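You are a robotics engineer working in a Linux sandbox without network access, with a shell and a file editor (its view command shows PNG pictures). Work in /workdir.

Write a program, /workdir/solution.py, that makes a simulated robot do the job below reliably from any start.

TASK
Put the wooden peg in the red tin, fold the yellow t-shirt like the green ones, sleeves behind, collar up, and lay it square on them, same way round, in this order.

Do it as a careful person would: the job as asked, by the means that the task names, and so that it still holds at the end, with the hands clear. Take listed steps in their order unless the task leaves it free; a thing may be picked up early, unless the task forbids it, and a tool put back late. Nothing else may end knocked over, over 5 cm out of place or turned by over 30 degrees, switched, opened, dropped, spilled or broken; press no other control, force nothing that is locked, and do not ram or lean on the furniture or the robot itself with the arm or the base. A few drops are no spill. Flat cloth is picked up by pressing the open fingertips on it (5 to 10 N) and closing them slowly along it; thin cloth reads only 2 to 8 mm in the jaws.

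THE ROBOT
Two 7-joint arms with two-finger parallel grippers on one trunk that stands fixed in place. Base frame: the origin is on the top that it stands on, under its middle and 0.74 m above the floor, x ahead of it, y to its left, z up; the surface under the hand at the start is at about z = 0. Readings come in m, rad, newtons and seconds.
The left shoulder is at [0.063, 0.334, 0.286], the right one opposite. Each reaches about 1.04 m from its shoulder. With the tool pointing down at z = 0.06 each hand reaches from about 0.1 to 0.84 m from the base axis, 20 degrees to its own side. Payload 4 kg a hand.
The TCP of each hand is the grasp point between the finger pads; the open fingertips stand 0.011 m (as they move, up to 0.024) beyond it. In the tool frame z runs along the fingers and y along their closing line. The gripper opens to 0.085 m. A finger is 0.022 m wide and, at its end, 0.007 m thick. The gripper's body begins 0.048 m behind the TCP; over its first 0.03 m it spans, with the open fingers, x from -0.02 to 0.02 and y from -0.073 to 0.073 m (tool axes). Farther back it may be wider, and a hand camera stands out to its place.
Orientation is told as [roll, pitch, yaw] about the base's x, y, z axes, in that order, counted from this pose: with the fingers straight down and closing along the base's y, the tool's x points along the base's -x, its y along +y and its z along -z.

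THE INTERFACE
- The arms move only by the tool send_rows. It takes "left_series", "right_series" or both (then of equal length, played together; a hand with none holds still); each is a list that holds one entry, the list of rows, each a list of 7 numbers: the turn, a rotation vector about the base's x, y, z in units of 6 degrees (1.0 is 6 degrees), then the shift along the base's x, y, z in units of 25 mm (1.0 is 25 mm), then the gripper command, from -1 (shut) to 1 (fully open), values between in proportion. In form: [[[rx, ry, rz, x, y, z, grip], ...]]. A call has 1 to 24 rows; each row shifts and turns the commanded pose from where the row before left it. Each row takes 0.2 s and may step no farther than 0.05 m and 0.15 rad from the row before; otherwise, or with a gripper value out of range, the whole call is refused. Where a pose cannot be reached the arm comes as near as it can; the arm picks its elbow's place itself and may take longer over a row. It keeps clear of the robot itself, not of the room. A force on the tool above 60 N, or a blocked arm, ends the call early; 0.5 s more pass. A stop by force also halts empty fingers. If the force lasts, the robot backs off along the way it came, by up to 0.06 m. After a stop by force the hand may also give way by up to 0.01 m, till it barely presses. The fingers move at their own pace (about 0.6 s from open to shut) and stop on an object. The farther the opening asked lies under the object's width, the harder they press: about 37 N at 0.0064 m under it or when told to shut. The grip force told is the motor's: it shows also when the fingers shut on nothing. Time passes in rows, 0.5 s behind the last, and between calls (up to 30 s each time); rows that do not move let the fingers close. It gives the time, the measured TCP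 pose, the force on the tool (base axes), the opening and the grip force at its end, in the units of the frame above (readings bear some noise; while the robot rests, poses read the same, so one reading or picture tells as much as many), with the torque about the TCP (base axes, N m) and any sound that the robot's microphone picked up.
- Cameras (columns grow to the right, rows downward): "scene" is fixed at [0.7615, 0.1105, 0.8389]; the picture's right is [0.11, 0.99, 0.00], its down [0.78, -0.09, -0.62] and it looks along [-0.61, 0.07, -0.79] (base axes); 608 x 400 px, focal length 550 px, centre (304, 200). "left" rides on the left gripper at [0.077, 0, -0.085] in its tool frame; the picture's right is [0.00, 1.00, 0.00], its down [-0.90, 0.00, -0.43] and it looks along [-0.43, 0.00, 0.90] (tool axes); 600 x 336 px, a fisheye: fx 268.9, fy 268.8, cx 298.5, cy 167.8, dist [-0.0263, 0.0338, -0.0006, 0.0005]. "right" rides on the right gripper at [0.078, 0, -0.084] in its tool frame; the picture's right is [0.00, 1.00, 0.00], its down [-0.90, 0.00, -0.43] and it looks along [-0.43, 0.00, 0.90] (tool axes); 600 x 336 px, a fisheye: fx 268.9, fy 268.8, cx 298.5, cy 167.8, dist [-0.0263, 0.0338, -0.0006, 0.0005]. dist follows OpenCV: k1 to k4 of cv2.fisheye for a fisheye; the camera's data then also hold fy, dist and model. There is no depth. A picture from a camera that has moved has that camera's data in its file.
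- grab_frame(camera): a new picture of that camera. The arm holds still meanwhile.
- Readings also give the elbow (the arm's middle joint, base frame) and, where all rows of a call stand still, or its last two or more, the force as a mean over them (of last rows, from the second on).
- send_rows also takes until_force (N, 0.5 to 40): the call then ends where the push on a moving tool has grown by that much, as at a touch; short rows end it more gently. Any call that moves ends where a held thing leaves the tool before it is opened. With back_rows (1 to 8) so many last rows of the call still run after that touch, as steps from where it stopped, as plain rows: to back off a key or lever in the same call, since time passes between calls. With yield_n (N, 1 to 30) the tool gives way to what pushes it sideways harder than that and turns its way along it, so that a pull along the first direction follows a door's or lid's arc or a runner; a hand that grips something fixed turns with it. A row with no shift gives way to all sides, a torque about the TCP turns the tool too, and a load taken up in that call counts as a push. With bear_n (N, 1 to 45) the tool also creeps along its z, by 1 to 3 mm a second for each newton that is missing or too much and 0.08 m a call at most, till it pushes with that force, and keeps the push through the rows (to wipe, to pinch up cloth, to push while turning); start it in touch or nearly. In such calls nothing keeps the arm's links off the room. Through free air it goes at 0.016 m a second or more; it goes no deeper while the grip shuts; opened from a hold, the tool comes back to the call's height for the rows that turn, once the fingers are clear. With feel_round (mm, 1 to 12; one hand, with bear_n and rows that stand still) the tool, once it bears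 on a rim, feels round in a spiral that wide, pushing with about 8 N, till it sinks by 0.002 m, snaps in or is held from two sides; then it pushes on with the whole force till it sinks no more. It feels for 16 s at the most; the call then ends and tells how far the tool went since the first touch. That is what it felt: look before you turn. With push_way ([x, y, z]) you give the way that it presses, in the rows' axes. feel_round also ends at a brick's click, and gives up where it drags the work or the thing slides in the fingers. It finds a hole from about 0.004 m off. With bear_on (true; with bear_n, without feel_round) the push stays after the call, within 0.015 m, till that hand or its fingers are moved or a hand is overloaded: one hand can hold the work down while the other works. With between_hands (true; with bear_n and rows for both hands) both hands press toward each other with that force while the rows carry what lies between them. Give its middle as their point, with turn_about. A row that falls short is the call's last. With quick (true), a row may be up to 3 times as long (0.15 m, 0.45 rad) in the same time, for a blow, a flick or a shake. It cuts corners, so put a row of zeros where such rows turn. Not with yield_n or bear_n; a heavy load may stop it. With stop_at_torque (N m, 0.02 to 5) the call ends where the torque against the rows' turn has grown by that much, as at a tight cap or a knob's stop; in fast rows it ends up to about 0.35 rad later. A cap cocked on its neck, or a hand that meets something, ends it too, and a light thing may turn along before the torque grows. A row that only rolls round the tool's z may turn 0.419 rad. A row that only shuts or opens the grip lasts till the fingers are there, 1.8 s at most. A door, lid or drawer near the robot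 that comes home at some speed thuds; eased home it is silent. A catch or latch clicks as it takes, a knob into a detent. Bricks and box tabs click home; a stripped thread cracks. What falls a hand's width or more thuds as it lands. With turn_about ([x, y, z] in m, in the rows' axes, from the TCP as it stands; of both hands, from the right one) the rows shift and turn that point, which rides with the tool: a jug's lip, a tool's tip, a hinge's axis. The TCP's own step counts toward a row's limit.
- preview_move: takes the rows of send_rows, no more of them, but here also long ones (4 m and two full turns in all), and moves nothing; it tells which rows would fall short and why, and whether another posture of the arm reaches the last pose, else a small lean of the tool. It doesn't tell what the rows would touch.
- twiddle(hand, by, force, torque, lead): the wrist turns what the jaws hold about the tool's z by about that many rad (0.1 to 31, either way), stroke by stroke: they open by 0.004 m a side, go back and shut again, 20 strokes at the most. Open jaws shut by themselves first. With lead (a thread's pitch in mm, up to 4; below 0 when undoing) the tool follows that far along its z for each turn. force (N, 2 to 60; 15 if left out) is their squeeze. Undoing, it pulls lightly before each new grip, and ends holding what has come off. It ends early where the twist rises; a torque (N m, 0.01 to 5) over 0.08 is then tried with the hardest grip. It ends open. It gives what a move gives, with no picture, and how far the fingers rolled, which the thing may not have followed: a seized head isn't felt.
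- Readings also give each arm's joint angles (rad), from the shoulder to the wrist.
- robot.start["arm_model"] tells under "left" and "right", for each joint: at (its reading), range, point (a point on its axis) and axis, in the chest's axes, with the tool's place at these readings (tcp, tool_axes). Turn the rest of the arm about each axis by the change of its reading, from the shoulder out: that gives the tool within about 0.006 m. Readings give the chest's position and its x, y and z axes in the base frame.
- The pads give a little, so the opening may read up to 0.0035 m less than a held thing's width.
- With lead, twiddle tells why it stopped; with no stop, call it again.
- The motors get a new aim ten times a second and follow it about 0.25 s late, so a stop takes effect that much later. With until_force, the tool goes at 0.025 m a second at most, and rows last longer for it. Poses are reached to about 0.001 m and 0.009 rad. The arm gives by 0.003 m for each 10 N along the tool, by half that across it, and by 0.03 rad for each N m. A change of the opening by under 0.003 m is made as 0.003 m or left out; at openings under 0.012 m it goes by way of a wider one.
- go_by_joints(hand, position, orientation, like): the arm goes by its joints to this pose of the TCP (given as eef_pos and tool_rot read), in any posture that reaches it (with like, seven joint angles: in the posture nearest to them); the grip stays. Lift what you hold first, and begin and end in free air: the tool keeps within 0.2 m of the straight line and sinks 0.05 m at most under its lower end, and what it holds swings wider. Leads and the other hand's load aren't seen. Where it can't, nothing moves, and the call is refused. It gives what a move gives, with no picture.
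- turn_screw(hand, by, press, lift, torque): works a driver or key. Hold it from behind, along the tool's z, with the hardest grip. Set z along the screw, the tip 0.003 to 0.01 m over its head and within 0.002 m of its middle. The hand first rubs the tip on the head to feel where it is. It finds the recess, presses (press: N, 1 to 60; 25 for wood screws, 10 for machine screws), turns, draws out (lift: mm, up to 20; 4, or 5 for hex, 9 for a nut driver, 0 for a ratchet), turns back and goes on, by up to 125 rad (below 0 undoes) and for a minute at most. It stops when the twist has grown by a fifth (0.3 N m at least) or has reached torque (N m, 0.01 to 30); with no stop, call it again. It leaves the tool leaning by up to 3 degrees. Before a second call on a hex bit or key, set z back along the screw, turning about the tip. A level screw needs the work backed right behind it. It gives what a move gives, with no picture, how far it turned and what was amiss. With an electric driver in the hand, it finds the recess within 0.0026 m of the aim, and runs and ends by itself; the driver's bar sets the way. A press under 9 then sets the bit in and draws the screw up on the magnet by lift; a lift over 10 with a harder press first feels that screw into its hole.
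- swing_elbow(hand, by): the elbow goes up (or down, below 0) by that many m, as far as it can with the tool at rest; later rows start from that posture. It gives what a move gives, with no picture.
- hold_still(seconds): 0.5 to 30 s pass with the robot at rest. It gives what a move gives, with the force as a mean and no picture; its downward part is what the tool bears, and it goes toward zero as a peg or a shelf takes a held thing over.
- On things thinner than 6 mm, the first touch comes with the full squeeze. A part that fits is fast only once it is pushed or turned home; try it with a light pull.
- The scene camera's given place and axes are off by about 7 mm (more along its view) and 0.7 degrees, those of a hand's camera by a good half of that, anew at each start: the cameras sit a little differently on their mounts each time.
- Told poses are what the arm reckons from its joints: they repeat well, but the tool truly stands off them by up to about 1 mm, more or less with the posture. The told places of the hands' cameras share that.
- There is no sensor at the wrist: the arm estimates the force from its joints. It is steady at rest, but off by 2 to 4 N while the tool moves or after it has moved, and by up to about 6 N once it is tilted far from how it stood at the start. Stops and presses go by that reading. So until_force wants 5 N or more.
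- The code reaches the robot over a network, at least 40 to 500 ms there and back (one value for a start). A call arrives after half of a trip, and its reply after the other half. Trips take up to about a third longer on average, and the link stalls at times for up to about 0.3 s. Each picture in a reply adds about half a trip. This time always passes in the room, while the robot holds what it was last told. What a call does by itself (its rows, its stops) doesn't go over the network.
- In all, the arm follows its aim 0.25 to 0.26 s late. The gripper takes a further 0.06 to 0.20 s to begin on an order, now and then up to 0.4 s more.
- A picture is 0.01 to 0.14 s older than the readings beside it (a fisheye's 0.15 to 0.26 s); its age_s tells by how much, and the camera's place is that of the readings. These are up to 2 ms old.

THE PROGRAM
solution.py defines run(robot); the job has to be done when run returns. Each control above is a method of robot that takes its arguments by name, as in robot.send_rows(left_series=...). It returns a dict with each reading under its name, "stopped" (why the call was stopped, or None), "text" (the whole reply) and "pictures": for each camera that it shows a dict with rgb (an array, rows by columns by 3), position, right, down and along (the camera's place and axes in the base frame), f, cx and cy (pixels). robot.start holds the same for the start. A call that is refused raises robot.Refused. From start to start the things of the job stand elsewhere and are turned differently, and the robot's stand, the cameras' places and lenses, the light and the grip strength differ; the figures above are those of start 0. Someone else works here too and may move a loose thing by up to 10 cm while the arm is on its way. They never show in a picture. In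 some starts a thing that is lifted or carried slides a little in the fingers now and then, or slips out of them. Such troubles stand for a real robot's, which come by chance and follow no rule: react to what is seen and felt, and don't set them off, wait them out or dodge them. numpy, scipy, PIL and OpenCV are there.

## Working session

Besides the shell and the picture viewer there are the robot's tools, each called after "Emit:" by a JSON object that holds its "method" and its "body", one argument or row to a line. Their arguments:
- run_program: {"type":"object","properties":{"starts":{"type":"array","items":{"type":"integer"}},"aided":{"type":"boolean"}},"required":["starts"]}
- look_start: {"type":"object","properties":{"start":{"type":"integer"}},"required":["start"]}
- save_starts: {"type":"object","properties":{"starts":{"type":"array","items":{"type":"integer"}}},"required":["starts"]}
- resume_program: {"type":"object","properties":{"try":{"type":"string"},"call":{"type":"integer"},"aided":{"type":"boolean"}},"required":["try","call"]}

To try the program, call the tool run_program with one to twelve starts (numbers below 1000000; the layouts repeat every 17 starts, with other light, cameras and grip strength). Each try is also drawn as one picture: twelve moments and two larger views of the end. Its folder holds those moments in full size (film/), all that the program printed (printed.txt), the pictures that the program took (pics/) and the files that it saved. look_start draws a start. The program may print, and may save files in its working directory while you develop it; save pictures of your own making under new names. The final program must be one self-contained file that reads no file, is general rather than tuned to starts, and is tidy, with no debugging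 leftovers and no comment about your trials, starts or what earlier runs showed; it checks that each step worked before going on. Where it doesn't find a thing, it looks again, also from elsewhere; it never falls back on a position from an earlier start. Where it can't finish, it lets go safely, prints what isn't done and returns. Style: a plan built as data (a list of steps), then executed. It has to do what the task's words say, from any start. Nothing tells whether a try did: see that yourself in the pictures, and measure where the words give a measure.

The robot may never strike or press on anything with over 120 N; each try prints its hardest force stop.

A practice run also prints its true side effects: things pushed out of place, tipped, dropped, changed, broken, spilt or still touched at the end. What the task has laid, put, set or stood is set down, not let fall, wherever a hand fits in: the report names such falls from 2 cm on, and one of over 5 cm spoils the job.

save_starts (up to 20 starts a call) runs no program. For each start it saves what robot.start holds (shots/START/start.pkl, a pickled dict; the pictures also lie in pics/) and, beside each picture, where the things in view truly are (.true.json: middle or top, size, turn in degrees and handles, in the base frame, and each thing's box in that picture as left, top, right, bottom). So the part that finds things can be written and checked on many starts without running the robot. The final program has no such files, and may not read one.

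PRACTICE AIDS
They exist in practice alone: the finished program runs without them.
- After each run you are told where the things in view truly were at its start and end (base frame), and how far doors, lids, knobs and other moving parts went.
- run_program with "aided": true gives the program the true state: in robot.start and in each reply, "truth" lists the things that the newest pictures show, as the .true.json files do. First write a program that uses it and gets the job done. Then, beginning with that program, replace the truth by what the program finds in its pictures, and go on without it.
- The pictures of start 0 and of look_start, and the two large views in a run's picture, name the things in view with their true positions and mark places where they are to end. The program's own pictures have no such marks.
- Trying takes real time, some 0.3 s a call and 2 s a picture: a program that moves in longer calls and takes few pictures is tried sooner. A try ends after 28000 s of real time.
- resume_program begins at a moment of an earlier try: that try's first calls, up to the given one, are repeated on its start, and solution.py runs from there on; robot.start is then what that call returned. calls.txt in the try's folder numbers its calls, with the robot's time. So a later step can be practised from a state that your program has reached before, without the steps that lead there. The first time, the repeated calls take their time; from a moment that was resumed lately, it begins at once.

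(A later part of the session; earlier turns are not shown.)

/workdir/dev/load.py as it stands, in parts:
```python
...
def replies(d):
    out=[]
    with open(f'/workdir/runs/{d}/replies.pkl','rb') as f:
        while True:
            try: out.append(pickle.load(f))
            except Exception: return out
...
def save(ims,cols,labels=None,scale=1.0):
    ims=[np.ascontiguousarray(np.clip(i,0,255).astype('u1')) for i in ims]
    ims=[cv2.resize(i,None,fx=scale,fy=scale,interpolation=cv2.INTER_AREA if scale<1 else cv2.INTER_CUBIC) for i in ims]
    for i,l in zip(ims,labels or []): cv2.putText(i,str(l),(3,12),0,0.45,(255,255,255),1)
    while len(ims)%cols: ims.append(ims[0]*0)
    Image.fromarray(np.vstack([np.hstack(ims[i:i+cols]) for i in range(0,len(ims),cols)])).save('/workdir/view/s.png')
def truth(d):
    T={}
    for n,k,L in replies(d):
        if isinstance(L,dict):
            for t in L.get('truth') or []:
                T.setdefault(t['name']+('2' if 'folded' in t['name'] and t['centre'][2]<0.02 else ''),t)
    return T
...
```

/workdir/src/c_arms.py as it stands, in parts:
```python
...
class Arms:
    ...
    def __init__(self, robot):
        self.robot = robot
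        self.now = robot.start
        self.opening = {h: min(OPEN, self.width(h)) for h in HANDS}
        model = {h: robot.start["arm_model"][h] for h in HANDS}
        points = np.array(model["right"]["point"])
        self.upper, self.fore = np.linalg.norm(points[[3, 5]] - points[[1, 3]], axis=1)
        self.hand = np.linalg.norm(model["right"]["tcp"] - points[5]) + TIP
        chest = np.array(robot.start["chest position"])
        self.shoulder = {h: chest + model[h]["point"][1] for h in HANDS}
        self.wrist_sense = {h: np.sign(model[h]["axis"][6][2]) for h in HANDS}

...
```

```bash
cd /workdir; cat src/d_eye.py src/e_find.py
```

```text
# ---------------------------------------------------------------- seeing

def blur(layer, cells):
    return cv2.GaussianBlur(layer.astype(np.float32), (0, 0), cells)


def disc(cells):
    return cv2.getStructuringElement(cv2.MORPH_ELLIPSE, (cells, cells))


def morph(mask, how, cells):
    return cv2.morphologyEx(mask.astype(np.uint8), how, disc(cells)) > 0


class Lens:
    """A hand's fisheye camera, with its true seat on the mount and its colour cast."""

    def __init__(self):
        self.mount = np.zeros(6)    # shift and turn off the told place, in the camera's axes
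        self.cast = np.zeros(2)     # redness and yellowness of the bare table

    @staticmethod
    def frame(picture):
        return np.array([picture["right"], picture["down"], picture["along"]])

    def rays(self, picture, points):
        told = (points - picture["position"]) @ self.frame(picture).T
        return (told - self.mount[:3]) @ Rotation.from_rotvec(self.mount[3:]).as_matrix()

    def pixels(self, picture, points):
        """Columns and rows of the points, and whether the fingers leave them in view."""
        rays = self.rays(picture, points)
        radius = np.hypot(rays[..., 0], rays[..., 1]) + 1e-9
        angle = np.arctan2(radius, rays[..., 2])
        scale = angle * np.polyval([*picture["dist"][::-1], 1.0], angle ** 2) / radius
        across, down = rays[..., 0] * scale, rays[..., 1] * scale
        column, row = picture["cx"] + picture["f"] * across, picture["cy"] + picture["fy"] * down
        between_fingers = (np.abs(across) < 4.2 * picture["opening"] - 0.1) & (down < 0.48)
        clear = (angle < 1.0) & (row > 1) & ((down < 0.09) | between_fingers)
        return column.astype(np.float32), row.astype(np.float32), clear

    def calibrate(self, pictures):
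        """Find the cast, and the seat with which the table's grain agrees in all pictures."""
        whole = Chart(self, pictures)
        tints = np.stack([whole.redness, whole.yellowness], -1)[whole.seen & whole.near((0.12, 0), 0.28)]
        self.cast = self.cast + np.median(tints[np.abs(tints).max(1) < 0.3], axis=0)
        charts = [Chart(self, [p]) for p in pictures]
        bare = np.array([morph(c.bare(), cv2.MORPH_ERODE, 9) for c in charts])
        shared = bare.sum(0) > 1
        if shared.sum() < 3000:
            return
        spots, shown = whole.place(np.argwhere(shared)[::4]), bare[:, shared][:, ::4]

        def misfit(mount, grains):
            self.mount = mount
            values = []
            for picture, grain in zip(pictures, grains):
                ways = self.rays(picture, spots) @ self.frame(picture)
                seen_at = picture["position"] - ways * picture["position"][2] / ways[:, 2:]
                values.append(whole.sample(grain, seen_at))
            mean = (values * shown).sum(0) / shown.sum(0)
            return np.concatenate([(values - mean)[shown] / 0.02, mount / 0.005])

        for cells in (3.0, 1.8, 1.0):
            grains = [(blur(c.light * b, cells) / (blur(b, cells) + 1e-3)
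                       - blur(c.light * b, 3 * cells) / (blur(b, 3 * cells) + 1e-3)) * b
                      for c, b in ((c, c.bare()) for c in charts)]
            self.mount = least_squares(misfit, self.mount, args=(grains,), loss="soft_l1", jac=(
                lambda m, g: np.stack([(misfit(m + d, g) - misfit(m - d, g)) / 6e-4
                                       for d in 3e-4 * np.eye(6)], 1)), max_nfev=15).x
        if np.abs(self.mount).max() > 0.03:
            self.mount = np.zeros(6)


class Chart:
    """A plan view of the level z, put together from pictures, and its colours as masks."""

    CELL = 0.002
    ORIGIN = np.array([-0.25, -0.7])
    SHAPE = (600, 700)

    def __init__(self, lens, pictures, z=0.0):
        self.z = z
        self.points = self.place(np.stack(np.indices(self.SHAPE), -1))
        self.rgb = np.zeros((*self.SHAPE, 3), np.float32)
        finest = np.full(self.SHAPE, np.inf)
        for picture in pictures:
            column, row, clear = lens.pixels(picture, self.points)
            coarseness = np.linalg.norm(self.points - picture["position"], axis=-1)
            better = clear & (coarseness < finest)
            view = cv2.remap(picture["rgb"].astype(np.float32), column, row, cv2.INTER_LINEAR)
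            self.rgb[better], finest[better] = view[better], coarseness[better]
        self.seen = np.isfinite(finest)
        red, green, blue = np.moveaxis(np.log(blur(self.rgb, 0.6) + 12), -1, 0)
        self.light = (red + green + blue) / 3
        self.redness = (red - green - lens.cast[0]) * self.seen
        self.yellowness = (green - blue - lens.cast[1]) * self.seen

    def place(self, cells):
        """Base coordinates of cells given as (row, column)."""
        flat = self.ORIGIN + self.CELL * np.asarray(cells, float)
        return np.concatenate([flat, np.full_like(flat[..., :1], self.z)], -1)

    def sample(self, layer, points):
        cells = np.moveaxis((np.asarray(points)[..., :2] - self.ORIGIN) / self.CELL, -1, 0)
        return map_coordinates(layer.astype(np.float32, copy=False), cells, order=1)

    def near(self, point, radius):
        return np.linalg.norm(self.points[..., :2] - np.asarray(point)[:2], axis=-1) < radius

    def bare(self):
        grey = self.seen & (np.abs(self.redness + self.yellowness) < 0.15) & (self.yellowness - self.redness < 0.15)
        usual = np.median(self.light[grey]) if grey.any() else 0.0
        return morph(morph(grey & (self.light < usual + 0.3), cv2.MORPH_CLOSE, 3), cv2.MORPH_OPEN, 5)

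    def yellow(self):
        return (self.yellowness > 0.38) & (self.redness > -0.03) & (self.redness < 0.48)

    def green(self):
        return (self.yellowness - self.redness > 0.22) & (self.redness < -0.03)

    def orange(self):
        return (self.redness > 0.42) & (self.yellowness > 0.22)

    def red(self):
        return (self.redness > 0.45) & (self.redness > 2.4 * self.yellowness)

    def wooden(self):
        return ((self.redness + self.yellowness > 0.3) & (self.yellowness > 0.13) & (self.yellowness < 0.5)
                & (self.redness > 0.05) & (self.redness < 0.48))

    def blobs(self, mask, least_area):
        """The mask's patches with their holes filled, largest first."""
        outlines, _ = cv2.findContours(mask.astype(np.uint8), cv2.RETR_EXTERNAL, cv2.CHAIN_APPROX_NONE)
        outlines = [o for o in outlines if cv2.contourArea(o) * self.CELL ** 2 > least_area]
        return [Blob(self, o) for o in sorted(outlines, key=cv2.contourArea, reverse=True)]


class Blob:
    """A patch of a chart, with the smallest rectangle round it."""

    def __init__(self, chart, outline):
        self.chart = chart
        self.mask = cv2.drawContours(np.zeros(chart.SHAPE, np.uint8), [outline], -1, 1, cv2.FILLED) > 0
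        self.outline = chart.place(outline[:, 0, ::-1])
        self.points = chart.points[self.mask]
        self.area = len(self.points) * chart.CELL ** 2
        self.whole = bool(chart.seen[morph(self.mask, cv2.MORPH_DILATE, 5)].all())
        corners = chart.place(cv2.boxPoints(cv2.minAreaRect(outline))[:, ::-1])
        short, long = sorted([corners[1] - corners[0], corners[2] - corners[1]], key=np.linalg.norm)
        self.middle, self.axis = corners.mean(0), unit(long)
        self.length, self.width = np.linalg.norm([long, short], axis=1) + chart.CELL
        self.fullness = self.area / (self.length * self.width)


# ---------------------------------------------------------------- finding things

PEG_HEIGHT = 0.016
TIN_HEIGHT = 0.04
PILE_HEIGHT = 0.04


@dataclass
class Frame:
    """A place on the table with a direction: ahead along the axis, aside to the left of it."""
    origin: np.ndarray
    axis: np.ndarray

    def point(self, ahead, aside=0.0, z=0.0):
        return at(self.origin + ahead * self.axis + aside * left_of(self.axis), z)

    def measure(self, points):
        offset = np.asarray(points) - self.origin
        return offset @ self.axis, offset @ left_of(self.axis)


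def fit_line(points, way):
    """The straight line through most of the points, as a frame that points roughly that way."""
    line = cv2.fitLine(np.float32(points[:, :2] * 1000), cv2.DIST_HUBER, 0, 0.01, 0.001).ravel()
    axis = at(line[:2])
    return Frame(at(line[2:] / 1000), axis * np.sign(axis @ way))


def find_table_edge(chart):
    """The table's front edge: the axis points off the table."""
    bare = chart.bare()
    beyond = chart.seen & ~bare & ~morph(chart.yellow() | chart.green(), cv2.MORPH_DILATE, 7)
    rim = bare & morph(morph(beyond, cv2.MORPH_OPEN, 11), cv2.MORPH_DILATE, 3)
    lines = cv2.HoughLines(rim.astype(np.uint8), 2, np.radians(0.5), 80)
    for reach, angle in [] if lines is None else lines[:, 0]:
        normal = np.array([np.sin(angle), np.cos(angle), 0.0])
        distance = reach * chart.CELL + at(chart.ORIGIN) @ normal
        outward = normal * np.sign(distance)
        if outward[0] > 0.3 and abs(distance) > 0.25:
            points = chart.points[rim]
            line = fit_line(points[np.abs(points @ normal - distance) < 0.012], left_of(outward))
            return Frame(line.origin, -left_of(line.axis))
    return None


def find_tin(chart):
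    for blob in chart.blobs(morph(chart.red(), cv2.MORPH_CLOSE, 5), 0.006):
        if blob.whole and blob.fullness > 0.8 and blob.width > 0.06 and blob.length < 0.22:
            return blob
    return None


def find_peg(chart):
    """The slim wooden thing that lies on the table, on the pile or in the tin."""
    cloth = morph(morph(chart.yellow(), cv2.MORPH_OPEN, 11), cv2.MORPH_DILATE, 7)
    ground = chart.bare() | chart.red() | chart.green()
    wood = morph(morph(chart.wooden() & ~cloth, cv2.MORPH_CLOSE, 5), cv2.MORPH_OPEN, 3)
    pegs = []
    for blob in chart.blobs(wood, 5e-4):
        if blob.whole and 0.07 < blob.length < 0.14 and blob.width < 0.035 and blob.fullness > 0.55:
            ring = morph(blob.mask, cv2.MORPH_DILATE, 15) & ~morph(blob.mask, cv2.MORPH_DILATE, 7)
            pegs.append((ground[ring].mean(), blob))
    share, peg = max(pegs, key=lambda p: p[0], default=(0, None))
    return peg if share > 0.5 else None


def middle_of(chart, mask):
    """The middle of the mask's largest patch, if there is one as large as a coin."""
    blobs = chart.blobs(morph(mask, cv2.MORPH_OPEN, 3), 2.5e-4)
    return blobs[0].points.mean(0) if blobs else None


@dataclass
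class Pile:
    frame: Frame        # at its middle; the axis points from the collar to the fold
    length: float
    width: float
    height: float
    emblem: np.ndarray  # the printed pot
    outline: np.ndarray

    @property
    def middle(self):
        return at(self.frame.origin, self.height)


def find_pile(chart):
    """The green oblong with a printed pot on it; the pot lies far from the collar."""
    cloth = chart.green() | morph(chart.orange() & ~chart.red(), cv2.MORPH_DILATE, 7)
    for blob in chart.blobs(morph(cloth, cv2.MORPH_OPEN, 7), 0.03):
        pot = middle_of(chart, chart.orange() & blob.mask)
        if pot is None or not blob.whole or blob.fullness < 0.7 or blob.length > 0.36:
            continue
        down = compass(near_angle(bearing(blob.axis), bearing(pot - blob.middle), np.pi / 2))
        frame, length, width = square_up(blob, Frame(blob.middle, down))
        return Pile(frame, length, width, chart.z, pot, blob.outline)
    return None


def square_up(blob, frame):
    """Middle, direction, length and width of a folded shirt, by its two sides and its fold."""
    ahead, aside = frame.measure(blob.outline)
    waist = np.abs(ahead - (ahead.max() + ahead.min()) / 2) < 0.33 * np.ptp(ahead)
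    sides = [fit_line(blob.outline[waist & (sign * aside > 0)], frame.axis) for sign in (1, -1)]
    frame = Frame((sides[0].origin + sides[1].origin) / 2, unit(sides[0].axis + sides[1].axis))
    width = frame.measure(sides[0].origin)[1] - frame.measure(sides[1].origin)[1]
    ahead, aside = frame.measure(blob.outline)
    top, foot = ahead.min(), np.median(ahead[(np.abs(aside) < 0.35 * width) & (ahead > 0)])
    return Frame(frame.point((top + foot) / 2), frame.axis), foot - top, width


def height_of(marks):
    """The height of a mark from pairs of a camera's place and where it sees the mark at z = 0."""
    rows = [np.column_stack([np.eye(2), (seen - eye)[:2] / eye[2]]) for eye, seen in marks]
    return np.linalg.lstsq(np.vstack(rows), np.concatenate([s[:2] for _, s in marks]), rcond=None)[0][2]


@dataclass
class Shirt:
    blob: Blob
    collar: Frame       # between the collar's two points; the axis points toward the hem
    hem: dict           # by side, +1 for left of the axis: frames at the hem's corners, axis along the hem


def find_collar(chart, blob):
    """The collar lies beyond the printed plant: two points with a hollow between them."""
    inner = morph(blob.mask, cv2.MORPH_ERODE, 7)
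    pot, leaves = middle_of(chart, chart.orange() & inner), chart.points[chart.green() & inner]
    if pot is None or len(leaves) < 50:
        return None
    frame = Frame(leaves.mean(0), unit(pot - leaves.mean(0)))
    for _ in range(3):
        ahead, aside = frame.measure(blob.outline)
        top = [np.flatnonzero((ahead < 0.05) & (np.abs(aside - sign * 0.055) < 0.035)) for sign in (1, -1)]
        if not all(len(t) for t in top):
            return None
        left, right = (blob.outline[t[ahead[t] < ahead[t].min() + 0.002]].mean(0) for t in top)
        frame = Frame(at((left + right) / 2), unit(left_of(right - left)))
    ahead, aside = frame.measure(blob.outline)
    hollow = ahead[np.abs(aside) < 0.015].min()
    return frame if 0.004 < hollow < 0.04 and 0.08 < np.linalg.norm(left - right) < 0.16 else None


def find_hem(blob, collar):
    """The two sharpest corners of the end that lies away from the collar."""
    outline, count = blob.outline, len(blob.outline)
    before, after = np.roll(outline, 25, 0) - outline, np.roll(outline, -25, 0) - outline
    angle = np.arctan2(np.cross(after, before)[:, 2], (after * before).sum(1))
    angle = (angle * np.sign(np.cross(outline, np.roll(outline, -1, 0))[:, 2].sum())) % (2 * np.pi)
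    distance = np.linalg.norm(outline - collar.origin, axis=1)
    angle[distance < 0.64 * distance.max()] = np.inf
    first = np.argmin(angle)
    second = np.argmin(np.where(np.linalg.norm(outline - outline[first], axis=1) > 0.13, angle, np.inf))
    if angle[second] > np.radians(125):
        return None
    corners = []
    for tip, other in ((first, second), (second, first)):
        sense = 1 if (other - tip) % count < count / 2 else -1
        hem, seam = (fit_line(edge, edge[-1] - edge[0]) for edge in
                     (outline[(tip + way * np.arange(5, 42)) % count] for way in (sense, -sense)))
        if abs(hem.axis @ seam.axis) > 0.8:
            return None
        crossing = seam.measure(hem.origin)[1] / (hem.axis @ left_of(seam.axis))
        corners.append(Frame(hem.point(-crossing), hem.axis))
    return dict(zip((-1, 1), sorted(corners, key=lambda c: collar.measure(c.origin)[1])))


def find_cloth(chart):
    blobs = chart.blobs(morph(chart.yellow(), cv2.MORPH_OPEN, 3), 0.02)
    return blobs[0] if blobs and blobs[0].whole else None


def find_shirt(blob):
    collar = find_collar(blob.chart, blob)
    hem = collar and find_hem(blob, collar)
    return Shirt(blob, collar, hem) if hem else None
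```

```bash
cd /workdir; cat dev/proxy.py dev/v1.py dev/keys.py dev/build.sh dev/load.py dev/fake.py
```

```text
# ================= development wrapper (not part of the final program)
import pickle as _pk, time as _tm, traceback as _tb
_LOG = open('log.txt', 'w'); _T0 = _tm.time(); TAG = ['']
def log(*a): print(*a, file=_LOG, flush=True)
def LOG(*a): log('   >>', *a)
np.set_printoptions(precision=4, suppress=True)
class _Proxy:
    def __init__(s, r):
        s._r = r; s.start = r.start; s.Refused = r.Refused; s._n = 0; s._f = open('replies.pkl', 'wb')
        _pk.dump(('start', {}, r.start), s._f); s._f.flush()
    def __getattr__(s, name):
        def call(**k):
            s._n += 1
            import sys
            st = []; f = sys._getframe(1)
            while f and len(st) < 7: st.append(f.f_code.co_name); f = f.f_back
            st = [x for x in st if x not in ('send', 'glide', 'move', '<listcomp>', '<genexpr>', 'run', '_run', '<module>')][:3]
            try: L = getattr(s._r, name)(**k)
            except s.Refused as e:
                log(s._n, name, st, 'REFUSED', e); _pk.dump((name, k, str(e)), s._f); s._f.flush(); raise
            _pk.dump((name, dict(k, _stack=st), L), s._f); s._f.flush()
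            if name == 'send_rows':
                log(s._n, '<'.join(st), f"t={L['t']} real={_tm.time()-_T0:.0f}", 'STOP ' + str(L['stopped']) if L['stopped'] else '',
                    *[f"| {h[0]} {np.round(L[h+'_eef_pos'],3).tolist()} w={L[h+'_width']} g={L[h+'_grasp_force']} Fz={L[h+'_ft_force'][2]} j7={L[h+'_joint angles'][6]:.1f} el={np.round(L[h+'_elbow'],2).tolist()}" for h in HANDS if h + '_series' in k],
                    *[kk + ':' + str(v)[:200] for kk, v in L.items() if 'short' in kk or 'note' in kk or 'sound' in kk])
            elif name == 'preview_move': log(s._n, name, '<'.join(st), L['text'][:260].replace('\n', ' '))
            else: log(s._n, name, k, '<'.join(st))
            return L
        return call
_run = run
def run(robot):
    import os; log('cwd', os.getcwd())
    if 'variant' in globals(): variant(robot)
    try: _run(_Proxy(robot))
    except Exception: log(_tb.format_exc()); print(_tb.format_exc()[-600:])

_KEYS = {0: [0.492, -0.066, 0.204, 0.131], 1: [0.491, -0.066, 0.204, 0.133], 2: [0.468, -0.081, 0.192, 0.133], 3: [0.483, -0.058, 0.19, 0.131], 4: [0.448, -0.026, 0.145, 0.147], 5: [0.496, -0.046, 0.194, 0.129], 6: [0.476, 0.067, 0.133, 0.002], 7: [0.459, -0.072, 0.181, 0.14], 8: [0.449, -0.001, 0.131, 0.142], 9: [0.455, -0.071, 0.175, 0.137], 10: [0.446, -0.018, 0.129, 0.127], 11: [0.472, -0.063, 0.176, 0.121], 12: [0.443, 0.017, 0.124, 0.158], 13: [0.457, -0.012, 0.152, 0.156], 14: [0.476, -0.059, 0.173, 0.114], 15: [0.479, -0.133, 0.246, 0.126], 16: [0.503, -0.087, 0.205, 0.093]}
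def layout(robot):
    t = [t for t in robot.start['truth'] if 'yellow' in t['name']][0]; c = np.array(t['own_corners'][0][:2] + t['own_corners'][1][:2])
    return min(_KEYS, key=lambda k: np.abs(c - _KEYS[k]).sum())
def variant(robot):
    k = layout(robot)
    v = dict(zip('GRIP_ASIDE SPLAY STEER LAST_OPENING'.split(), [(0.06,0.25,0,0.04),(0.06,0.25,0.25,0.04),(0.07,0.2,0,0.04),(0.07,0.2,0.3,0.04),(0.05,0.35,0,0.04),(0.06,0.25,0,0.06),
         (0.06,0.25,0,0.04),(0.06,0.25,0.25,0.04),(0.07,0.2,0,0.04),(0.07,0.2,0.3,0.04),(0.05,0.35,0,0.04),(0.06,0.25,0,0.025)][k % 12]))
    v['SLACK'] = 0.009 if k % 2 else 0.002
    globals().update(v); LOG('variant', k, v)

_KEYS = {0: [0.492, -0.066, 0.204, 0.131], 1: [0.491, -0.066, 0.204, 0.133], 2: [0.468, -0.081, 0.192, 0.133], 3: [0.483, -0.058, 0.19, 0.131], 4: [0.448, -0.026, 0.145, 0.147], 5: [0.496, -0.046, 0.194, 0.129], 6: [0.476, 0.067, 0.133, 0.002], 7: [0.459, -0.072, 0.181, 0.14], 8: [0.449, -0.001, 0.131, 0.142], 9: [0.455, -0.071, 0.175, 0.137], 10: [0.446, -0.018, 0.129, 0.127], 11: [0.472, -0.063, 0.176, 0.121], 12: [0.443, 0.017, 0.124, 0.158], 13: [0.457, -0.012, 0.152, 0.156], 14: [0.476, -0.059, 0.173, 0.114], 15: [0.479, -0.133, 0.246, 0.126], 16: [0.503, -0.087, 0.205, 0.093]}
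def layout(robot):
    t = [t for t in robot.start['truth'] if 'yellow' in t['name']][0]; c = np.array(t['own_corners'][0][:2] + t['own_corners'][1][:2])
    return min(_KEYS, key=lambda k: np.abs(c - _KEYS[k]).sum())
cd /workdir; cat src/*.py dev/proxy.py $1 > solution.py; python3 -c "import ast;ast.parse(open('solution.py').read())"
import pickle,glob,numpy as np,cv2,sys,time
from PIL import Image
def replies(d):
    out=[]
    with open(f'/workdir/runs/{d}/replies.pkl','rb') as f:
        while True:
            try: out.append(pickle.load(f))
            except Exception: return out
def pics(d,cam='right'):
    out=[]
    for i,(n,k,L) in enumerate(replies(d)):
        if isinstance(L,dict) and cam+'_width' in L: w=L[cam+'_width']
        if n=='grab_frame' and k['camera']==cam:
            p=dict(L['pictures'][cam]); p['opening']=w if cam!='scene' else 0; p['truth']=L.get('truth'); p['n']=i; p['stack']=k.get('_stack'); out.append(p)
    return out
def src():
    g={'__name__':'__main__'}
    exec(''.join(open(f).read() for f in sorted(glob.glob('/workdir/src/*.py'))),g); return g
def save(ims,cols,labels=None,scale=1.0):
    ims=[np.ascontiguousarray(np.clip(i,0,255).astype('u1')) for i in ims]
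    ims=[cv2.resize(i,None,fx=scale,fy=scale,interpolation=cv2.INTER_AREA if scale<1 else cv2.INTER_CUBIC) for i in ims]
    for i,l in zip(ims,labels or []): cv2.putText(i,str(l),(3,12),0,0.45,(255,255,255),1)
    while len(ims)%cols: ims.append(ims[0]*0)
    Image.fromarray(np.vstack([np.hstack(ims[i:i+cols]) for i in range(0,len(ims),cols)])).save('/workdir/view/s.png')
def truth(d):
    T={}
    for n,k,L in replies(d):
        if isinstance(L,dict):
            for t in L.get('truth') or []:
                T.setdefault(t['name']+('2' if 'folded' in t['name'] and t['centre'][2]<0.02 else ''),t)
    return T
def mark(im,c,p,col=(255,0,255),r=2):
    q=(np.asarray(p)[:2]-c.ORIGIN)/c.CELL; cv2.circle(im,(int(round(q[1])),int(round(q[0]))),r,col,-1)
def seg(im,c,p,q,col=(255,0,255)):
    a,b=[(np.asarray(x)[:2]-c.ORIGIN)/c.CELL for x in(p,q)]; cv2.line(im,(int(round(a[1])),int(round(a[0]))),(int(round(b[1])),int(round(b[0]))),col,1)
# flat-world stand-in for the robot: catches programming errors before a real try
import sys; sys.path.insert(0,'/workdir/dev')
from load import *
import os,tempfile
from scipy.spatial.transform import Rotation as Rot
G=src(); Chart,Lens=G['Chart'],G['Lens']
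class Fake:
    class Refused(Exception): pass
    def __init__(s,new,old):
        d=f'006_start{new}'; s.start=replies(d)[0][2]; s.s=dict(s.start); P=pics(d); s.T=truth(d)
        L=Lens(); L.mount,L.cast=pickle.load(open('/tmp/M.pkl','rb'))[new]; s.c=Chart(L,P[:4],0.012); s.tex=s.c.rgb.copy(); s.tex[~s.c.seen]=(170,160,150)
        s.p0=P[0]; s.stage=0; s.hold=None; s.peg=np.array(s.T['wooden peg']['centre'])
        s.later=[]
        for f in ('p01_right_fold1','p04_right_fold2','p08_right_end'):
            p=pickle.load(open(f'/workdir/runs/005_start{old}/{f}.pkl','rb')); p['opening']=0.085; s.later.append(Chart(Lens(),[p],0.004 if 'end' not in f else 0.05))
        s.rho={h:(1 if h=='right' else -1)*s.s[h+'_joint angles'][6] for h in('left','right')}
    def send_rows(s,**k):
        s.s=dict(s.s); rel=False
        for h in('left','right'):
            if h+'_series' in k:
                rows=k[h+'_series'][0]; assert 1<=len(rows)<=24
                for r in rows:
                    r=np.array(r); assert np.linalg.norm(r[:3])*np.radians(6)<=0.15 and np.linalg.norm(r[3:6])<=2 and abs(r[6])<=1,r
                    p=s.s[h+'_eef_pos']=(np.array(s.s[h+'_eef_pos'])+r[3:6]*0.025).tolist()
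                    R=Rot.from_rotvec(r[:3]*np.radians(6))*Rot.from_euler('xyz',s.s[h+'_tool_rot']); s.s[h+'_tool_rot']=R.as_euler('xyz').tolist()
                    x=-R.as_matrix()[:,0]; s.rho[h]=G['near_angle'](np.arctan2(x[1],x[0])-np.arctan2(p[1]-(0.334 if h=='left' else -0.334),p[0]-0.063),s.rho[h])
                    s.s[h+'_joint angles']=[0]*6+[(1 if h=='right' else -1)*s.rho[h]]
                w=(r[6]+1)/2*0.085
                if w<0.002 and s.hold is None: s.hold='peg' if np.linalg.norm((p-s.peg)[:2])<0.03 else 'cloth'; s.pegtake(p)
                if s.hold and w<0.002: w=0.015 if s.hold=='peg' else 0.004
                elif s.hold and h=='right': rel=True
                s.s[h+'_width']=w
        if rel:
            if s.hold=='peg':
                x=-R.as_matrix()[:,0]; a,b=G['Frame'](np.array(p)-0.024*R.as_matrix()[:,2],x).measure(s.c.points); s.tex[(abs(a)<0.052)&(abs(b)<0.008)]=s.wood
            else:
                c=s.later[s.stage]; s.stage+=1; y=G['morph'](s.mask(),cv2.MORPH_DILATE,7); s.tex[y]=np.median(s.tex[s.c.bare()],0)
                m=G['morph'](G['find_cloth'](c).mask if G['find_cloth'](c) else c.blobs(c.yellow(),0.02)[0].mask,cv2.MORPH_DILATE,1); s.tex[m]=c.rgb[m]; s.m=m
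            s.hold=None
        s.s['t']=round(s.s['t']+0.2*len(rows)+0.7,1); s.s['stopped']=None; return s.s
    def mask(s): return s.m if hasattr(s,'m') else G['find_cloth'](s.c).mask
    def pegtake(s,p):
        if s.hold=='peg':
            b=G['find_peg'](s.c); s.wood=np.percentile(s.tex[b.mask],75,0); s.tex[G['morph'](b.mask,cv2.MORPH_DILATE,7)]=np.median(s.tex[s.c.bare()],0); s.peg=s.peg+9
    def preview_move(s,**k): return {'text':'every row is in reach'}
    def grab_frame(s,camera):
        if camera!='right': return {'pictures':{camera:s.start['pictures'][camera]}}
        R=Rot.from_euler('xyz',s.s['right_tool_rot']).as_matrix()*[-1,1,-1]; p=dict(s.p0); p.pop('truth')
        p['position']=s.s['right_eef_pos']+R@[0.078,0,-0.084]; p['right']=R@[0,1,0]; p['down']=R@[-0.9028,0,-0.43]; p['along']=R@[-0.43,0,0.9028]
        v,u=np.indices((336,600)); x=(u-p['cx'])/p['f']; y=(v-p['cy'])/p['fy']; r=np.hypot(x,y)+1e-9
        th=np.linspace(0,1.5,200); th=np.interp(r,th*np.polyval([*p['dist'][::-1],1],th**2),th)
        d=(np.sin(th)*x/r)[...,None]*p['right']+(np.sin(th)*y/r)[...,None]*p['down']+np.cos(th)[...,None]*p['along']
        q=p['position']-d*(p['position'][2]-0.012)/np.minimum(d[...,2:],-1e-3); q=((q[...,:2]-Chart.ORIGIN)/Chart.CELL).astype('f4')
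        p['rgb']=cv2.remap(s.tex,q[...,1],q[...,0],cv2.INTER_LINEAR,borderValue=(170,160,150)).astype('u1')
        return {'pictures':{camera:p},'stopped':None,'text':''}
if __name__=='__main__':
    code=open('/workdir/solution.py').read(); os.makedirs('/tmp/fk',exist_ok=True); os.chdir('/tmp/fk')
    new=int(sys.argv[1]); g={'__name__':'__main__'}; exec(code,g); g['run'](Fake(new,new%17))
```

```bash
cd /workdir; python3 - <<'E'
import sys; sys.path.insert(0,'dev')
from load import *
S=replies('007_start37')[0][2]
for h in('left','right'):
    m=S['arm_model'][h]; print(h,{k:np.round(v,3).tolist() for k,v in m.items() if k in('range','at')})
E
grep -v "^[0-9]* grab_frame" runs/007_start37/log.txt | cut -c1-230 | sed -n '1,200p' | grep -n ">>" | cut -c1-900
```

```text
left {'at': [-0.277, 0.322, 0.454, 1.578, -0.147, 1.273, -2.388], 'range': [[-3.054, 3.054], [-2.199, 2.199], [-3.054, 3.054], [0.035, 2.531], [-3.054, 3.054], [-2.042, 2.042], [-3.054, 3.054]]}
right {'at': [0.878, 0.431, 0.019, 1.311, -0.008, 1.399, 2.283], 'range': [[-3.054, 3.054], [-2.199, 2.199], [-3.054, 3.054], [0.035, 2.531], [-3.054, 3.054], [-2.042, 2.042], [-3.054, 3.054]]}
2:   >> variant 3 {'GRIP_ASIDE': 0.07, 'SPLAY': 0.2, 'STEER': 0.3, 'LAST_OPENING': 0.04, 'SLACK': 0.009}
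14:   >> tin [0.3302 0.4045 0.04  ] 2.2896263264165215 0.14593031870036066 0.09099224008272477 peg [0.2398 0.2923 0.012 ] 0.5779018326642917 0.10855862394484045
25:   >> peg end 0.050306968960214096 0.054279311972420224
33:   >> tin [0.3298 0.4042 0.04  ] 2.297439021508738 0.14517045288610128 0.09069262317073792 peg [0.3311 0.4033 0.012 ] 2.308611844679243 0.10962759777139441
35:   >> pile [0.4971 0.1501 0.04  ] -43.006367894594554 0.22556021902094275 0.2019267184775573
39:   >> first Frame(origin=array([ 0.0589, -0.1825,  0.    ]), axis=array([ 0.8678,  0.497 , -0.    ])) {-1: Frame(origin=array([ 0.4837, -0.0577,  0.    ]), axis=array([-0.7071,  0.7071, -0.    ])), 1: Frame(origin=array([0.1926, 0
50:   >> second Frame(origin=array([ 0.1245, -0.3245,  0.    ]), axis=array([0.7311, 0.6823, 0.    ])) 0.47998721238970754 (np.float64(0.34591201849780406), np.float64(0.18505849781877404)) [[0.099, 0.205], [0.089, 0.242], [0.085, 0.
62:   >> pile [0.4974 0.1504 0.04  ] -43.27213588912558 0.22506898733730096 0.2040474993184004
64:   >> strip Frame(origin=array([ 0.2882, -0.1498,  0.    ]), axis=array([0.7198, 0.6941, 0.    ])) 0.49504721156731335 0.19341106668175204 (np.float64(-0.24568227588621916), np.float64(0.002001849147895438)) [[0.096, 0.101], [0.09
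65:   >> options [(3.5065890542951488, 1), (3.3631000370945694, -1)]
84:   >> result [-0.116  0.136 -0.11   0.126] [[0.109, 0.113], [0.108, 0.124], [0.106, 0.125], [0.102, 0.115], [0.097, 0.1]]
```

```bash
cd /workdir; for s in 35 41; do echo == $s; grep -v grab_frame runs/007_start$s/log.txt | tail -n 14 | cut -c1-330; done; python3 - <<'E'
import sys; sys.path.insert(0,'dev')
from load import *
R=replies('007_start35')
print(R[-1][2]['text'][:1500])
E
```

```text
== 35
   >> strip Frame(origin=array([ 0.3423, -0.0944,  0.    ]), axis=array([0.708 , 0.7062, 0.    ])) 0.48659064454757917 0.18845076254138024 (np.float64(-0.24116662547691373), np.float64(-0.0019499474848352373)) [[0.1, 0.1], [0.095, 0.094], [0.093, 0.094], [0.094, 0.094], [0.097, 0.098]]
   >> options [(3.3619470170760035, 1), (3.3755789323739283, -1)]
72 travel<reach_for<lay_on_pile t=182.1 real=702  | r [0.414, -0.161, 0.15] w=0.0408 g=0.2 Fz=0.6 j7=1.3 el=[0.34, -0.48, 0.56]
73 travel<reach_for<lay_on_pile t=186.0 real=706  | l [0.45, 0.148, 0.397] w=0.0405 g=0.0 Fz=-0.4 j7=-2.2 el=[0.14, 0.3, 0.7]
74 travel<reach_for<lay_on_pile t=192.0 real=714  | l [0.275, -0.021, 0.149] w=0.0405 g=0.1 Fz=2.0 j7=-2.4 el=[-0.06, 0.06, 0.59]
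76 pinch<lay_on_pile t=194.2 real=722  | l [0.299, -0.045, 0.035] w=0.0405 g=0.1 Fz=0.7 j7=-2.1 el=[0.0, -0.0, 0.54] | r [0.391, -0.138, 0.035] w=0.0408 g=0.0 Fz=0.6 j7=1.2 el=[0.39, -0.45, 0.51]
77 jaws<pinch<lay_on_pile t=196.5 real=748  | l [0.3, -0.046, 0.027] w=0.0408 g=0.5 Fz=8.1 j7=-2.1 el=[0.01, -0.01, 0.53] | r [0.392, -0.138, 0.028] w=0.0408 g=0.7 Fz=8.3 j7=1.2 el=[0.4, -0.44, 0.51]
78 jaws<pinch<lay_on_pile t=203.7 real=838  | l [0.301, -0.045, 0.029] w=0.0041 g=11.2 Fz=7.1 j7=-2.1 el=[0.01, -0.01, 0.53] | r [0.392, -0.138, 0.03] w=0.0065 g=17.3 Fz=5.8 j7=1.2 el=[0.4, -0.45, 0.51]
79 carry<lay_on_pile t=205.4 real=859  | l [0.297, -0.044, 0.17] w=0.0041 g=10.6 Fz=-2.3 j7=-2.5 el=[-0.04, 0.07, 0.6] | r [0.391, -0.14, 0.171] w=0.0065 g=16.9 Fz=-0.4 j7=1.3 el=[0.33, -0.46, 0.58]
80 carry<lay_on_pile t=211.7 real=928  | l [0.53, 0.352, 0.342] w=0.0041 g=10.3 Fz=0.8 j7=-0.9 el=[0.3, 0.46, 0.61] | r [0.427, 0.256, 0.341] w=0.0048 g=33.7 Fz=-0.2 j7=-0.6 el=[0.23, -0.15, 0.62]
82 carry<lay_on_pile t=215.5 real=967  | l [0.622, 0.259, 0.17] w=0.0041 g=10.9 Fz=1.9 j7=-0.9 el=[0.42, 0.42, 0.48] | r [0.519, 0.16, 0.17] w=0.0048 g=33.8 Fz=0.5 j7=-0.6 el=[0.3, -0.19, 0.6]
83 carry<lay_on_pile t=218.5 real=998  | l [0.698, 0.171, 0.083] w=0.0041 g=10.2 Fz=1.3 j7=-1.1 el=[0.46, 0.35, 0.4] | r [0.602, 0.08, 0.082] w=0.0048 g=33.6 Fz=3.4 j7=-0.2 el=[0.39, -0.21, 0.52]
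84 jaws<let_go<lay_on_pile t=220.6 real=1017  | l [0.698, 0.171, 0.082] w=0.0299 g=0.1 Fz=1.1 j7=-1.1 el=[0.46, 0.35, 0.4] | r [0.602, 0.08, 0.083] w=0.0296 g=0.0 Fz=1.4 j7=-0.2 el=[0.39, -0.21, 0.52]
85 back_off<let_go<lay_on_pile t=222.4 real=1030  | l [0.701, 0.175, 0.186] w=0.0299 g=0.0 Fz=-0.7 j7=-1.3 el=[0.46, 0.35, 0.41] | r [0.596, 0.075, 0.216] w=0.0296 g=0.0 Fz=0.2 j7=-0.2 el=[0.36, -0.23, 0.57]
== 41
   >> options [(3.4004486232841318, 1), (3.2699559929678883, -1)]
73 travel<reach_for<lay_on_pile t=188.8 real=739  | r [0.414, -0.236, 0.15] w=0.0404 g=0.2 Fz=1.1 j7=-0.9 el=[0.24, -0.36, 0.66]
74 travel<reach_for<lay_on_pile t=192.6 real=744  | l [0.474, 0.106, 0.398] w=0.0404 g=0.1 Fz=1.3 j7=-0.3 el=[0.15, 0.26, 0.69]
75 travel<reach_for<lay_on_pile t=195.9 real=749  | l [0.28, -0.093, 0.149] w=0.0404 g=0.1 Fz=0.5 j7=-0.4 el=[0.14, 0.17, 0.67]
77 pinch<lay_on_pile t=198.2 real=757  | l [0.304, -0.116, 0.035] w=0.0404 g=0.0 Fz=2.5 j7=-0.4 el=[0.18, 0.08, 0.6] | r [0.393, -0.212, 0.035] w=0.0404 g=0.1 Fz=1.6 j7=-1.0 el=[0.32, -0.35, 0.61]
78 jaws<pinch<lay_on_pile t=200.6 real=780  | l [0.304, -0.117, 0.028] w=0.0404 g=1.3 Fz=7.3 j7=-0.4 el=[0.18, 0.08, 0.6] | r [0.393, -0.213, 0.028] w=0.0404 g=0.7 Fz=5.4 j7=-1.0 el=[0.33, -0.35, 0.61]
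79 jaws<pinch<lay_on_pile t=204.1 real=821  | l [0.304, -0.117, 0.029] w=0.0044 g=44.5 Fz=6.1 j7=-0.4 el=[0.18, 0.08, 0.6] | r [0.394, -0.212, 0.03] w=0.0044 g=44.5 Fz=7.1 j7=-1.0 el=[0.33, -0.35, 0.61]
80 carry<lay_on_pile t=206.6 real=862  | l [0.301, -0.116, 0.169] w=0.0044 g=44.9 Fz=0.2 j7=-0.4 el=[0.15, 0.17, 0.66] | r [0.391, -0.213, 0.17] w=0.0044 g=44.7 Fz=-0.6 j7=-1.0 el=[0.22, -0.35, 0.68]
81 carry<lay_on_pile t=213.1 real=952  | l [0.522, 0.288, 0.341] w=0.004 g=44.5 Fz=2.2 j7=2.4 el=[0.31, 0.37, 0.62] | r [0.425, 0.184, 0.341] w=0.004 g=45.1 Fz=-1.5 j7=-3.1 el=[0.1, -0.14, 0.66]
83 carry<lay_on_pile t=217.1 real=997  | l [0.62, 0.198, 0.172] w=0.004 g=44.9 Fz=1.3 j7=2.3 el=[0.42, 0.33, 0.51] | r [0.521, 0.093, 0.17] w=0.004 g=44.6 Fz=0.2 j7=-2.4 el=[0.19, -0.12, 0.63]
84 carry<lay_on_pile t=219.3 real=1022  | l [0.699, 0.114, 0.081] w=0.004 g=44.7 Fz=1.4 j7=2.1 el=[0.45, 0.24, 0.42] | r [0.61, 0.018, 0.084] w=0.004 g=44.8 Fz=1.0 j7=-2.4 el=[0.3, -0.1, 0.55]
85 jaws<let_go<lay_on_pile t=220.7 real=1035  | l [0.699, 0.114, 0.082] w=0.03 g=0.1 Fz=2.0 j7=2.1 el=[0.45, 0.24, 0.42] | r [0.61, 0.018, 0.083] w=0.03 g=0.1 Fz=-0.4 j7=-2.4 el=[0.3, -0.1, 0.55]
86 back_off<let_go<lay_on_pile t=222.7 real=1047  | l [0.699, 0.113, 0.252] w=0.03 g=0.1 Fz=2.0 j7=2.0 el=[0.38, 0.19, 0.52] | r [0.604, 0.012, 0.252] w=0.03 g=0.1 Fz=0.0 j7=-2.6 el=[0.25, -0.13, 0.6]
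87 travel<park<let_go t=224.3 real=1049 STOP stopped in row 5 (left hand): the arm was blocked (hand on the other arm); the commanded pose is now the measured one | l [0.699, 0.127, 0.216] w=0.03 g=0.0 Fz=-5.8 j7=2.0 el=[0.39, 0.19, 0.51]
t: 222.4
left_eef_pos: [0.7006, 0.1752, 0.1863]
left_tool_rot: [0.005, -0.106, -2.377]
left_ft_force: [1.5, -1.1, -0.7]
left_moment: [0.07, 0.37, -0.14]
left_width: 0.0299
left_grasp_force: 0.0
left_joint angles: [3.056, -1.278, 1.58, 0.588, 1.292, 1.833, -1.314]
left_elbow: [0.4598, 0.3521, 0.4139]
left hand out of reach, approached as far as the arm can: row 4 (row 4: joint 1 at its end (1 is at the shoulder); short by 0.031 m and 0.052 rad)
right_eef_pos: [0.5962, 0.075, 0.2158]
right_tool_rot: [0.0, 0.25, -2.383]
right_ft_force: [0.5, 0.3, 0.2]
right_moment: [-0.09, 0.05, -0.11]
right_width: 0.0296
right_grasp_force: 0.0
right_joint angles: [0.356, 0.85, -0.654, 1.028, 0.524, 1.154, -0.166]
right_elbow: [0.3561, -0.2271, 0.5659]
left joints allow a turn about the tool's z of: [4.363, -1.745]
right joints allow a turn about the tool's z of: [3.491, -3.491]
chest position: [-0.0, 0.0001, 0.2859]
chest axes: [[1.0, 0.0, 0.0], [0.0, 1.0, 0.0], [0.0, 0.0, 1.0]]
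```

```bash
cd /workdir; for s in 40 42; do echo == $s; grep -v grab_frame runs/007_start$s/log.txt | tail -n 9 | cut -c1-260; done; python3 - <<'E'
import sys; sys.path.insert(0,'dev')
from load import *
for s in (40,42):
    R=replies(f'007_start{s}')
    print([l for l in R[-1][2]['text'].split('\n') if 'joint' in l or 'row' in l or 'elbow' in l or 'rot' in l])
for s in range(34,46):
    T=truth(f'007_start{s}'); print(s,[(k[:9],np.round(v['centre'][:2],2).tolist()) for k,v in T.items() if 'tin' in k or 'peg' in k or 'leaf' in k or 'case' in k])
print(list(T))
E
```

```text
== 40
15 travel<look<locate t=43.0 real=105  | r [0.012, 0.158, 0.242] w=0.085 g=0.1 Fz=0.0 j7=-0.4 el=[0.14, -0.17, 0.66]
17 travel<look<locate t=45.8 real=111  | r [0.15, 0.128, 0.242] w=0.085 g=0.0 Fz=-1.3 j7=-0.3 el=[0.17, -0.22, 0.68]
   >> tin [0.0022 0.2184 0.04  ] 3.091634514677775 0.14442207742808486 0.09058928978716203 peg [0.1589 0.1881 0.012 ] 1.037088725086339 0.10726786563659634
19 travel<take_peg<put_peg_in_tin t=49.7 real=118  | r [0.163, 0.196, 0.1] w=0.085 g=0.1 Fz=-0.4 j7=-0.5 el=[0.22, -0.0, 0.49]
21 take_peg<put_peg_in_tin t=52.0 real=123  | r [0.164, 0.198, 0.079] w=0.0499 g=0.0 Fz=-0.1 j7=-0.5 el=[0.23, 0.0, 0.48]
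22 take_peg<put_peg_in_tin t=54.9 real=127  | r [0.164, 0.198, 0.029] w=0.0499 g=0.1 Fz=0.0 j7=-0.5 el=[0.23, 0.01, 0.46]
23 jaws<take_peg<put_peg_in_tin t=56.3 real=129  | r [0.164, 0.197, 0.029] w=0.016 g=33.0 Fz=0.2 j7=-0.5 el=[0.23, 0.01, 0.46]
24 take_peg<put_peg_in_tin t=59.7 real=136  | r [0.164, 0.198, 0.15] w=0.016 g=33.1 Fz=-1.6 j7=-0.8 el=[0.28, -0.01, 0.45]
25 travel<look<set_peg_down t=62.7 real=143  | r [0.108, 0.208, 0.182] w=0.016 g=32.5 Fz=-1.0 j7=-1.3 el=[0.3, -0.02, 0.44]
== 42
15 travel<look<locate t=38.9 real=104  | r [0.35, 0.331, 0.242] w=0.0852 g=0.1 Fz=-0.2 j7=-0.1 el=[0.24, -0.03, 0.51]
17 travel<look<locate t=41.5 real=110  | r [0.163, 0.199, 0.242] w=0.0852 g=0.0 Fz=0.1 j7=-0.3 el=[0.18, -0.16, 0.65]
   >> tin [0.3718 0.3916 0.04  ] 2.677945044588987 0.14510835055998655 0.09054823731748814 peg [0.1724 0.2606 0.012 ] 2.601173055506469 0.10901512759636893
19 travel<take_peg<put_peg_in_tin t=47.5 real=120  | r [0.175, 0.26, 0.099] w=0.0852 g=0.1 Fz=1.2 j7=-1.9 el=[0.17, -0.03, 0.56]
21 take_peg<put_peg_in_tin t=49.1 real=125  | r [0.176, 0.257, 0.078] w=0.0501 g=0.0 Fz=0.2 j7=-1.9 el=[0.17, -0.02, 0.55]
22 take_peg<put_peg_in_tin t=51.7 real=128  | r [0.177, 0.257, 0.028] w=0.0501 g=0.1 Fz=1.6 j7=-1.9 el=[0.18, -0.01, 0.53]
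23 jaws<take_peg<put_peg_in_tin t=53.0 real=130  | r [0.177, 0.257, 0.028] w=0.016 g=32.9 Fz=1.5 j7=-1.9 el=[0.18, -0.01, 0.53]
24 take_peg<put_peg_in_tin t=54.8 real=134  | r [0.178, 0.257, 0.148] w=0.016 g=32.5 Fz=-0.6 j7=-1.9 el=[0.16, -0.05, 0.58]
25 travel<look<set_peg_down t=57.1 real=140  | r [0.226, 0.303, 0.182] w=0.016 g=32.6 Fz=-1.5 j7=-1.2 el=[0.18, 0.01, 0.5]
['left_tool_rot: [0.0, -0.002, -2.04]', 'left_joint angles: [-0.185, 0.461, 0.812, 0.99, -0.339, 1.81, -0.244]', 'left_elbow: [0.247, 0.372, 0.6614]', 'right_tool_rot: [0.002, -0.213, -2.403]', 'right_joint angles: [0.934, 1.201, -1.508, 1.105, 1.004, 1.735, -1.335]', 'right_elbow: [0.301, -0.023, 0.4439]', 'right hand out of reach, approached as far as the arm can: row 5 (row 5: the arm would meet the other arm; short by 0.014 m and 0.07 rad)', "right joints allow a turn about the tool's z of: [2.618, -0.349]"]
['left_tool_rot: [0.0, 0.001, -2.039]', 'left_joint angles: [-0.368, 0.414, 0.442, 0.984, -0.176, 1.775, -0.361]', 'left_elbow: [0.2181, 0.3972, 0.67]', 'right_tool_rot: [0.059, -0.026, -2.958]', 'right_joint angles: [1.255, 1.038, -0.236, 0.581, 0.201, 1.599, -1.199]', 'right_elbow: [0.1779, 0.0122, 0.5011]', 'right hand out of reach, approached as far as the arm can: row 8 (row 8: the arm would meet the other arm; short by 0.008 m and 0.087 rad)', "right joints allow a turn about the tool's z of: [1.92, 0.0]"]Traceback (most recent call last):
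  File "<stdin>", line 7, in <module>
KeyError: 'centre'
```

```bash
cd /workdir; ls runs/007_start37 runs/007_start37/film | head -40; python3 - <<'E'
import sys; sys.path.insert(0,'dev')
from load import *
import glob
ims=[]
for s in (37,40):
    f=sorted(glob.glob(f'runs/007_start{s}/film/*'))
    for k in (f[1],f[-1]):
        ims.append(cv2.resize(np.array(Image.open(k).convert('RGB')),(560,400)))
save(ims,2)
for s in range(34,46):
    T=truth(f'007_start{s}'); print(s,[(k[:9],np.round(v.get('centre',v.get('top',[0,0]))[:2],2).tolist()) for k,v in T.items() if 'tin' in k or 'peg' in k or 'leaf' in k or 'case' in k])
print(list(T))
E
```

```text
runs/007_start37:
calls.txt
film
film.png
log.txt
pics
printed.txt
replies.pkl
solution.py

runs/007_start37/film:
00_0s.png
01_18s.png
02_34s.png
03_55s.png
04_75s.png
05_90s.png
06_111s.png
07_130s.png
08_164s.png
09_196s.png
10_212s.png
11_238s.png
34 [('wooden pe', [0.3, 0.25]), ('tin', [0.37, 0.36]), ('red tin', [0.37, 0.36]), ('leaflet', [0.61, 0.65]), ('case roof', [0.71, 0.44]), ('pothos cu', [0.78, 0.31])]
35 [('wooden pe', [0.3, 0.26]), ('tin', [0.36, 0.4]), ('red tin', [0.36, 0.4]), ('leaflet', [0.61, 0.65]), ('case roof', [0.71, 0.44]), ('pothos cu', [0.78, 0.31]), ('mint cutt', [0.86, 0.38])]
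36 [('wooden pe', [0.28, 0.24]), ('tin', [0.36, 0.4]), ('red tin', [0.36, 0.4]), ('leaflet', [0.61, 0.65]), ('case roof', [0.71, 0.44]), ('pothos cu', [0.78, 0.31])]
37 [('wooden pe', [0.24, 0.29]), ('tin', [0.33, 0.4]), ('leaflet', [0.61, 0.65]), ('red tin', [0.33, 0.4]), ('case roof', [0.71, 0.44]), ('pothos cu', [0.78, 0.31]), ('mint cutt', [0.86, 0.39])]
38 [('wooden pe', [0.22, 0.27]), ('tin', [0.35, 0.38]), ('red tin', [0.35, 0.38]), ('leaflet', [0.61, 0.65]), ('case roof', [0.71, 0.44]), ('pothos cu', [0.78, 0.31])]
39 [('wooden pe', [0.31, 0.21]), ('tin', [0.39, 0.36]), ('red tin', [0.39, 0.36]), ('leaflet', [0.61, 0.65]), ('case roof', [0.71, 0.44]), ('pothos cu', [0.78, 0.31])]
40 [('wooden pe', [0.16, 0.19]), ('tin', [0.0, 0.22]), ('pothos cu', [0.44, 0.57]), ('case roof', [0.29, 0.61]), ('mint cutt', [0.44, 0.68]), ('red tin', [0.0, 0.22])]
41 [('wooden pe', [0.25, 0.27]), ('tin', [0.36, 0.35]), ('red tin', [0.36, 0.35]), ('leaflet', [0.64, 0.62]), ('case roof', [0.74, 0.4]), ('pothos cu', [0.82, 0.27]), ('mint cutt', [0.89, 0.35])]
42 [('wooden pe', [0.17, 0.26]), ('tin', [0.37, 0.39]), ('red tin', [0.37, 0.39]), ('leaflet', [0.61, 0.65]), ('case roof', [0.71, 0.44])]
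43 [('wooden pe', [0.23, 0.29]), ('tin', [0.37, 0.34]), ('red tin', [0.37, 0.34]), ('leaflet', [0.61, 0.65]), ('case roof', [0.71, 0.44]), ('pothos cu', [0.78, 0.31]), ('mint cutt', [0.86, 0.38])]
44 [('wooden pe', [0.26, 0.24]), ('tin', [0.4, 0.34]), ('red tin', [0.4, 0.34]), ('leaflet', [0.64, 0.61]), ('case roof', [0.74, 0.4]), ('pothos cu', [0.82, 0.27])]
45 [('wooden pe', [0.25, 0.22]), ('tin', [0.38, 0.39]), ('red tin', [0.38, 0.39]), ('leaflet', [0.61, 0.65]), ('case roof', [0.71, 0.44]), ('pothos cu', [0.78, 0.31])]
['wooden peg', 'tin', 'yellow gardening t-shirt', 'red tin', 'leaflet', 'folded green t-shirt', 'case roof', 'folded green t-shirt2', 'pothos cutting']
```

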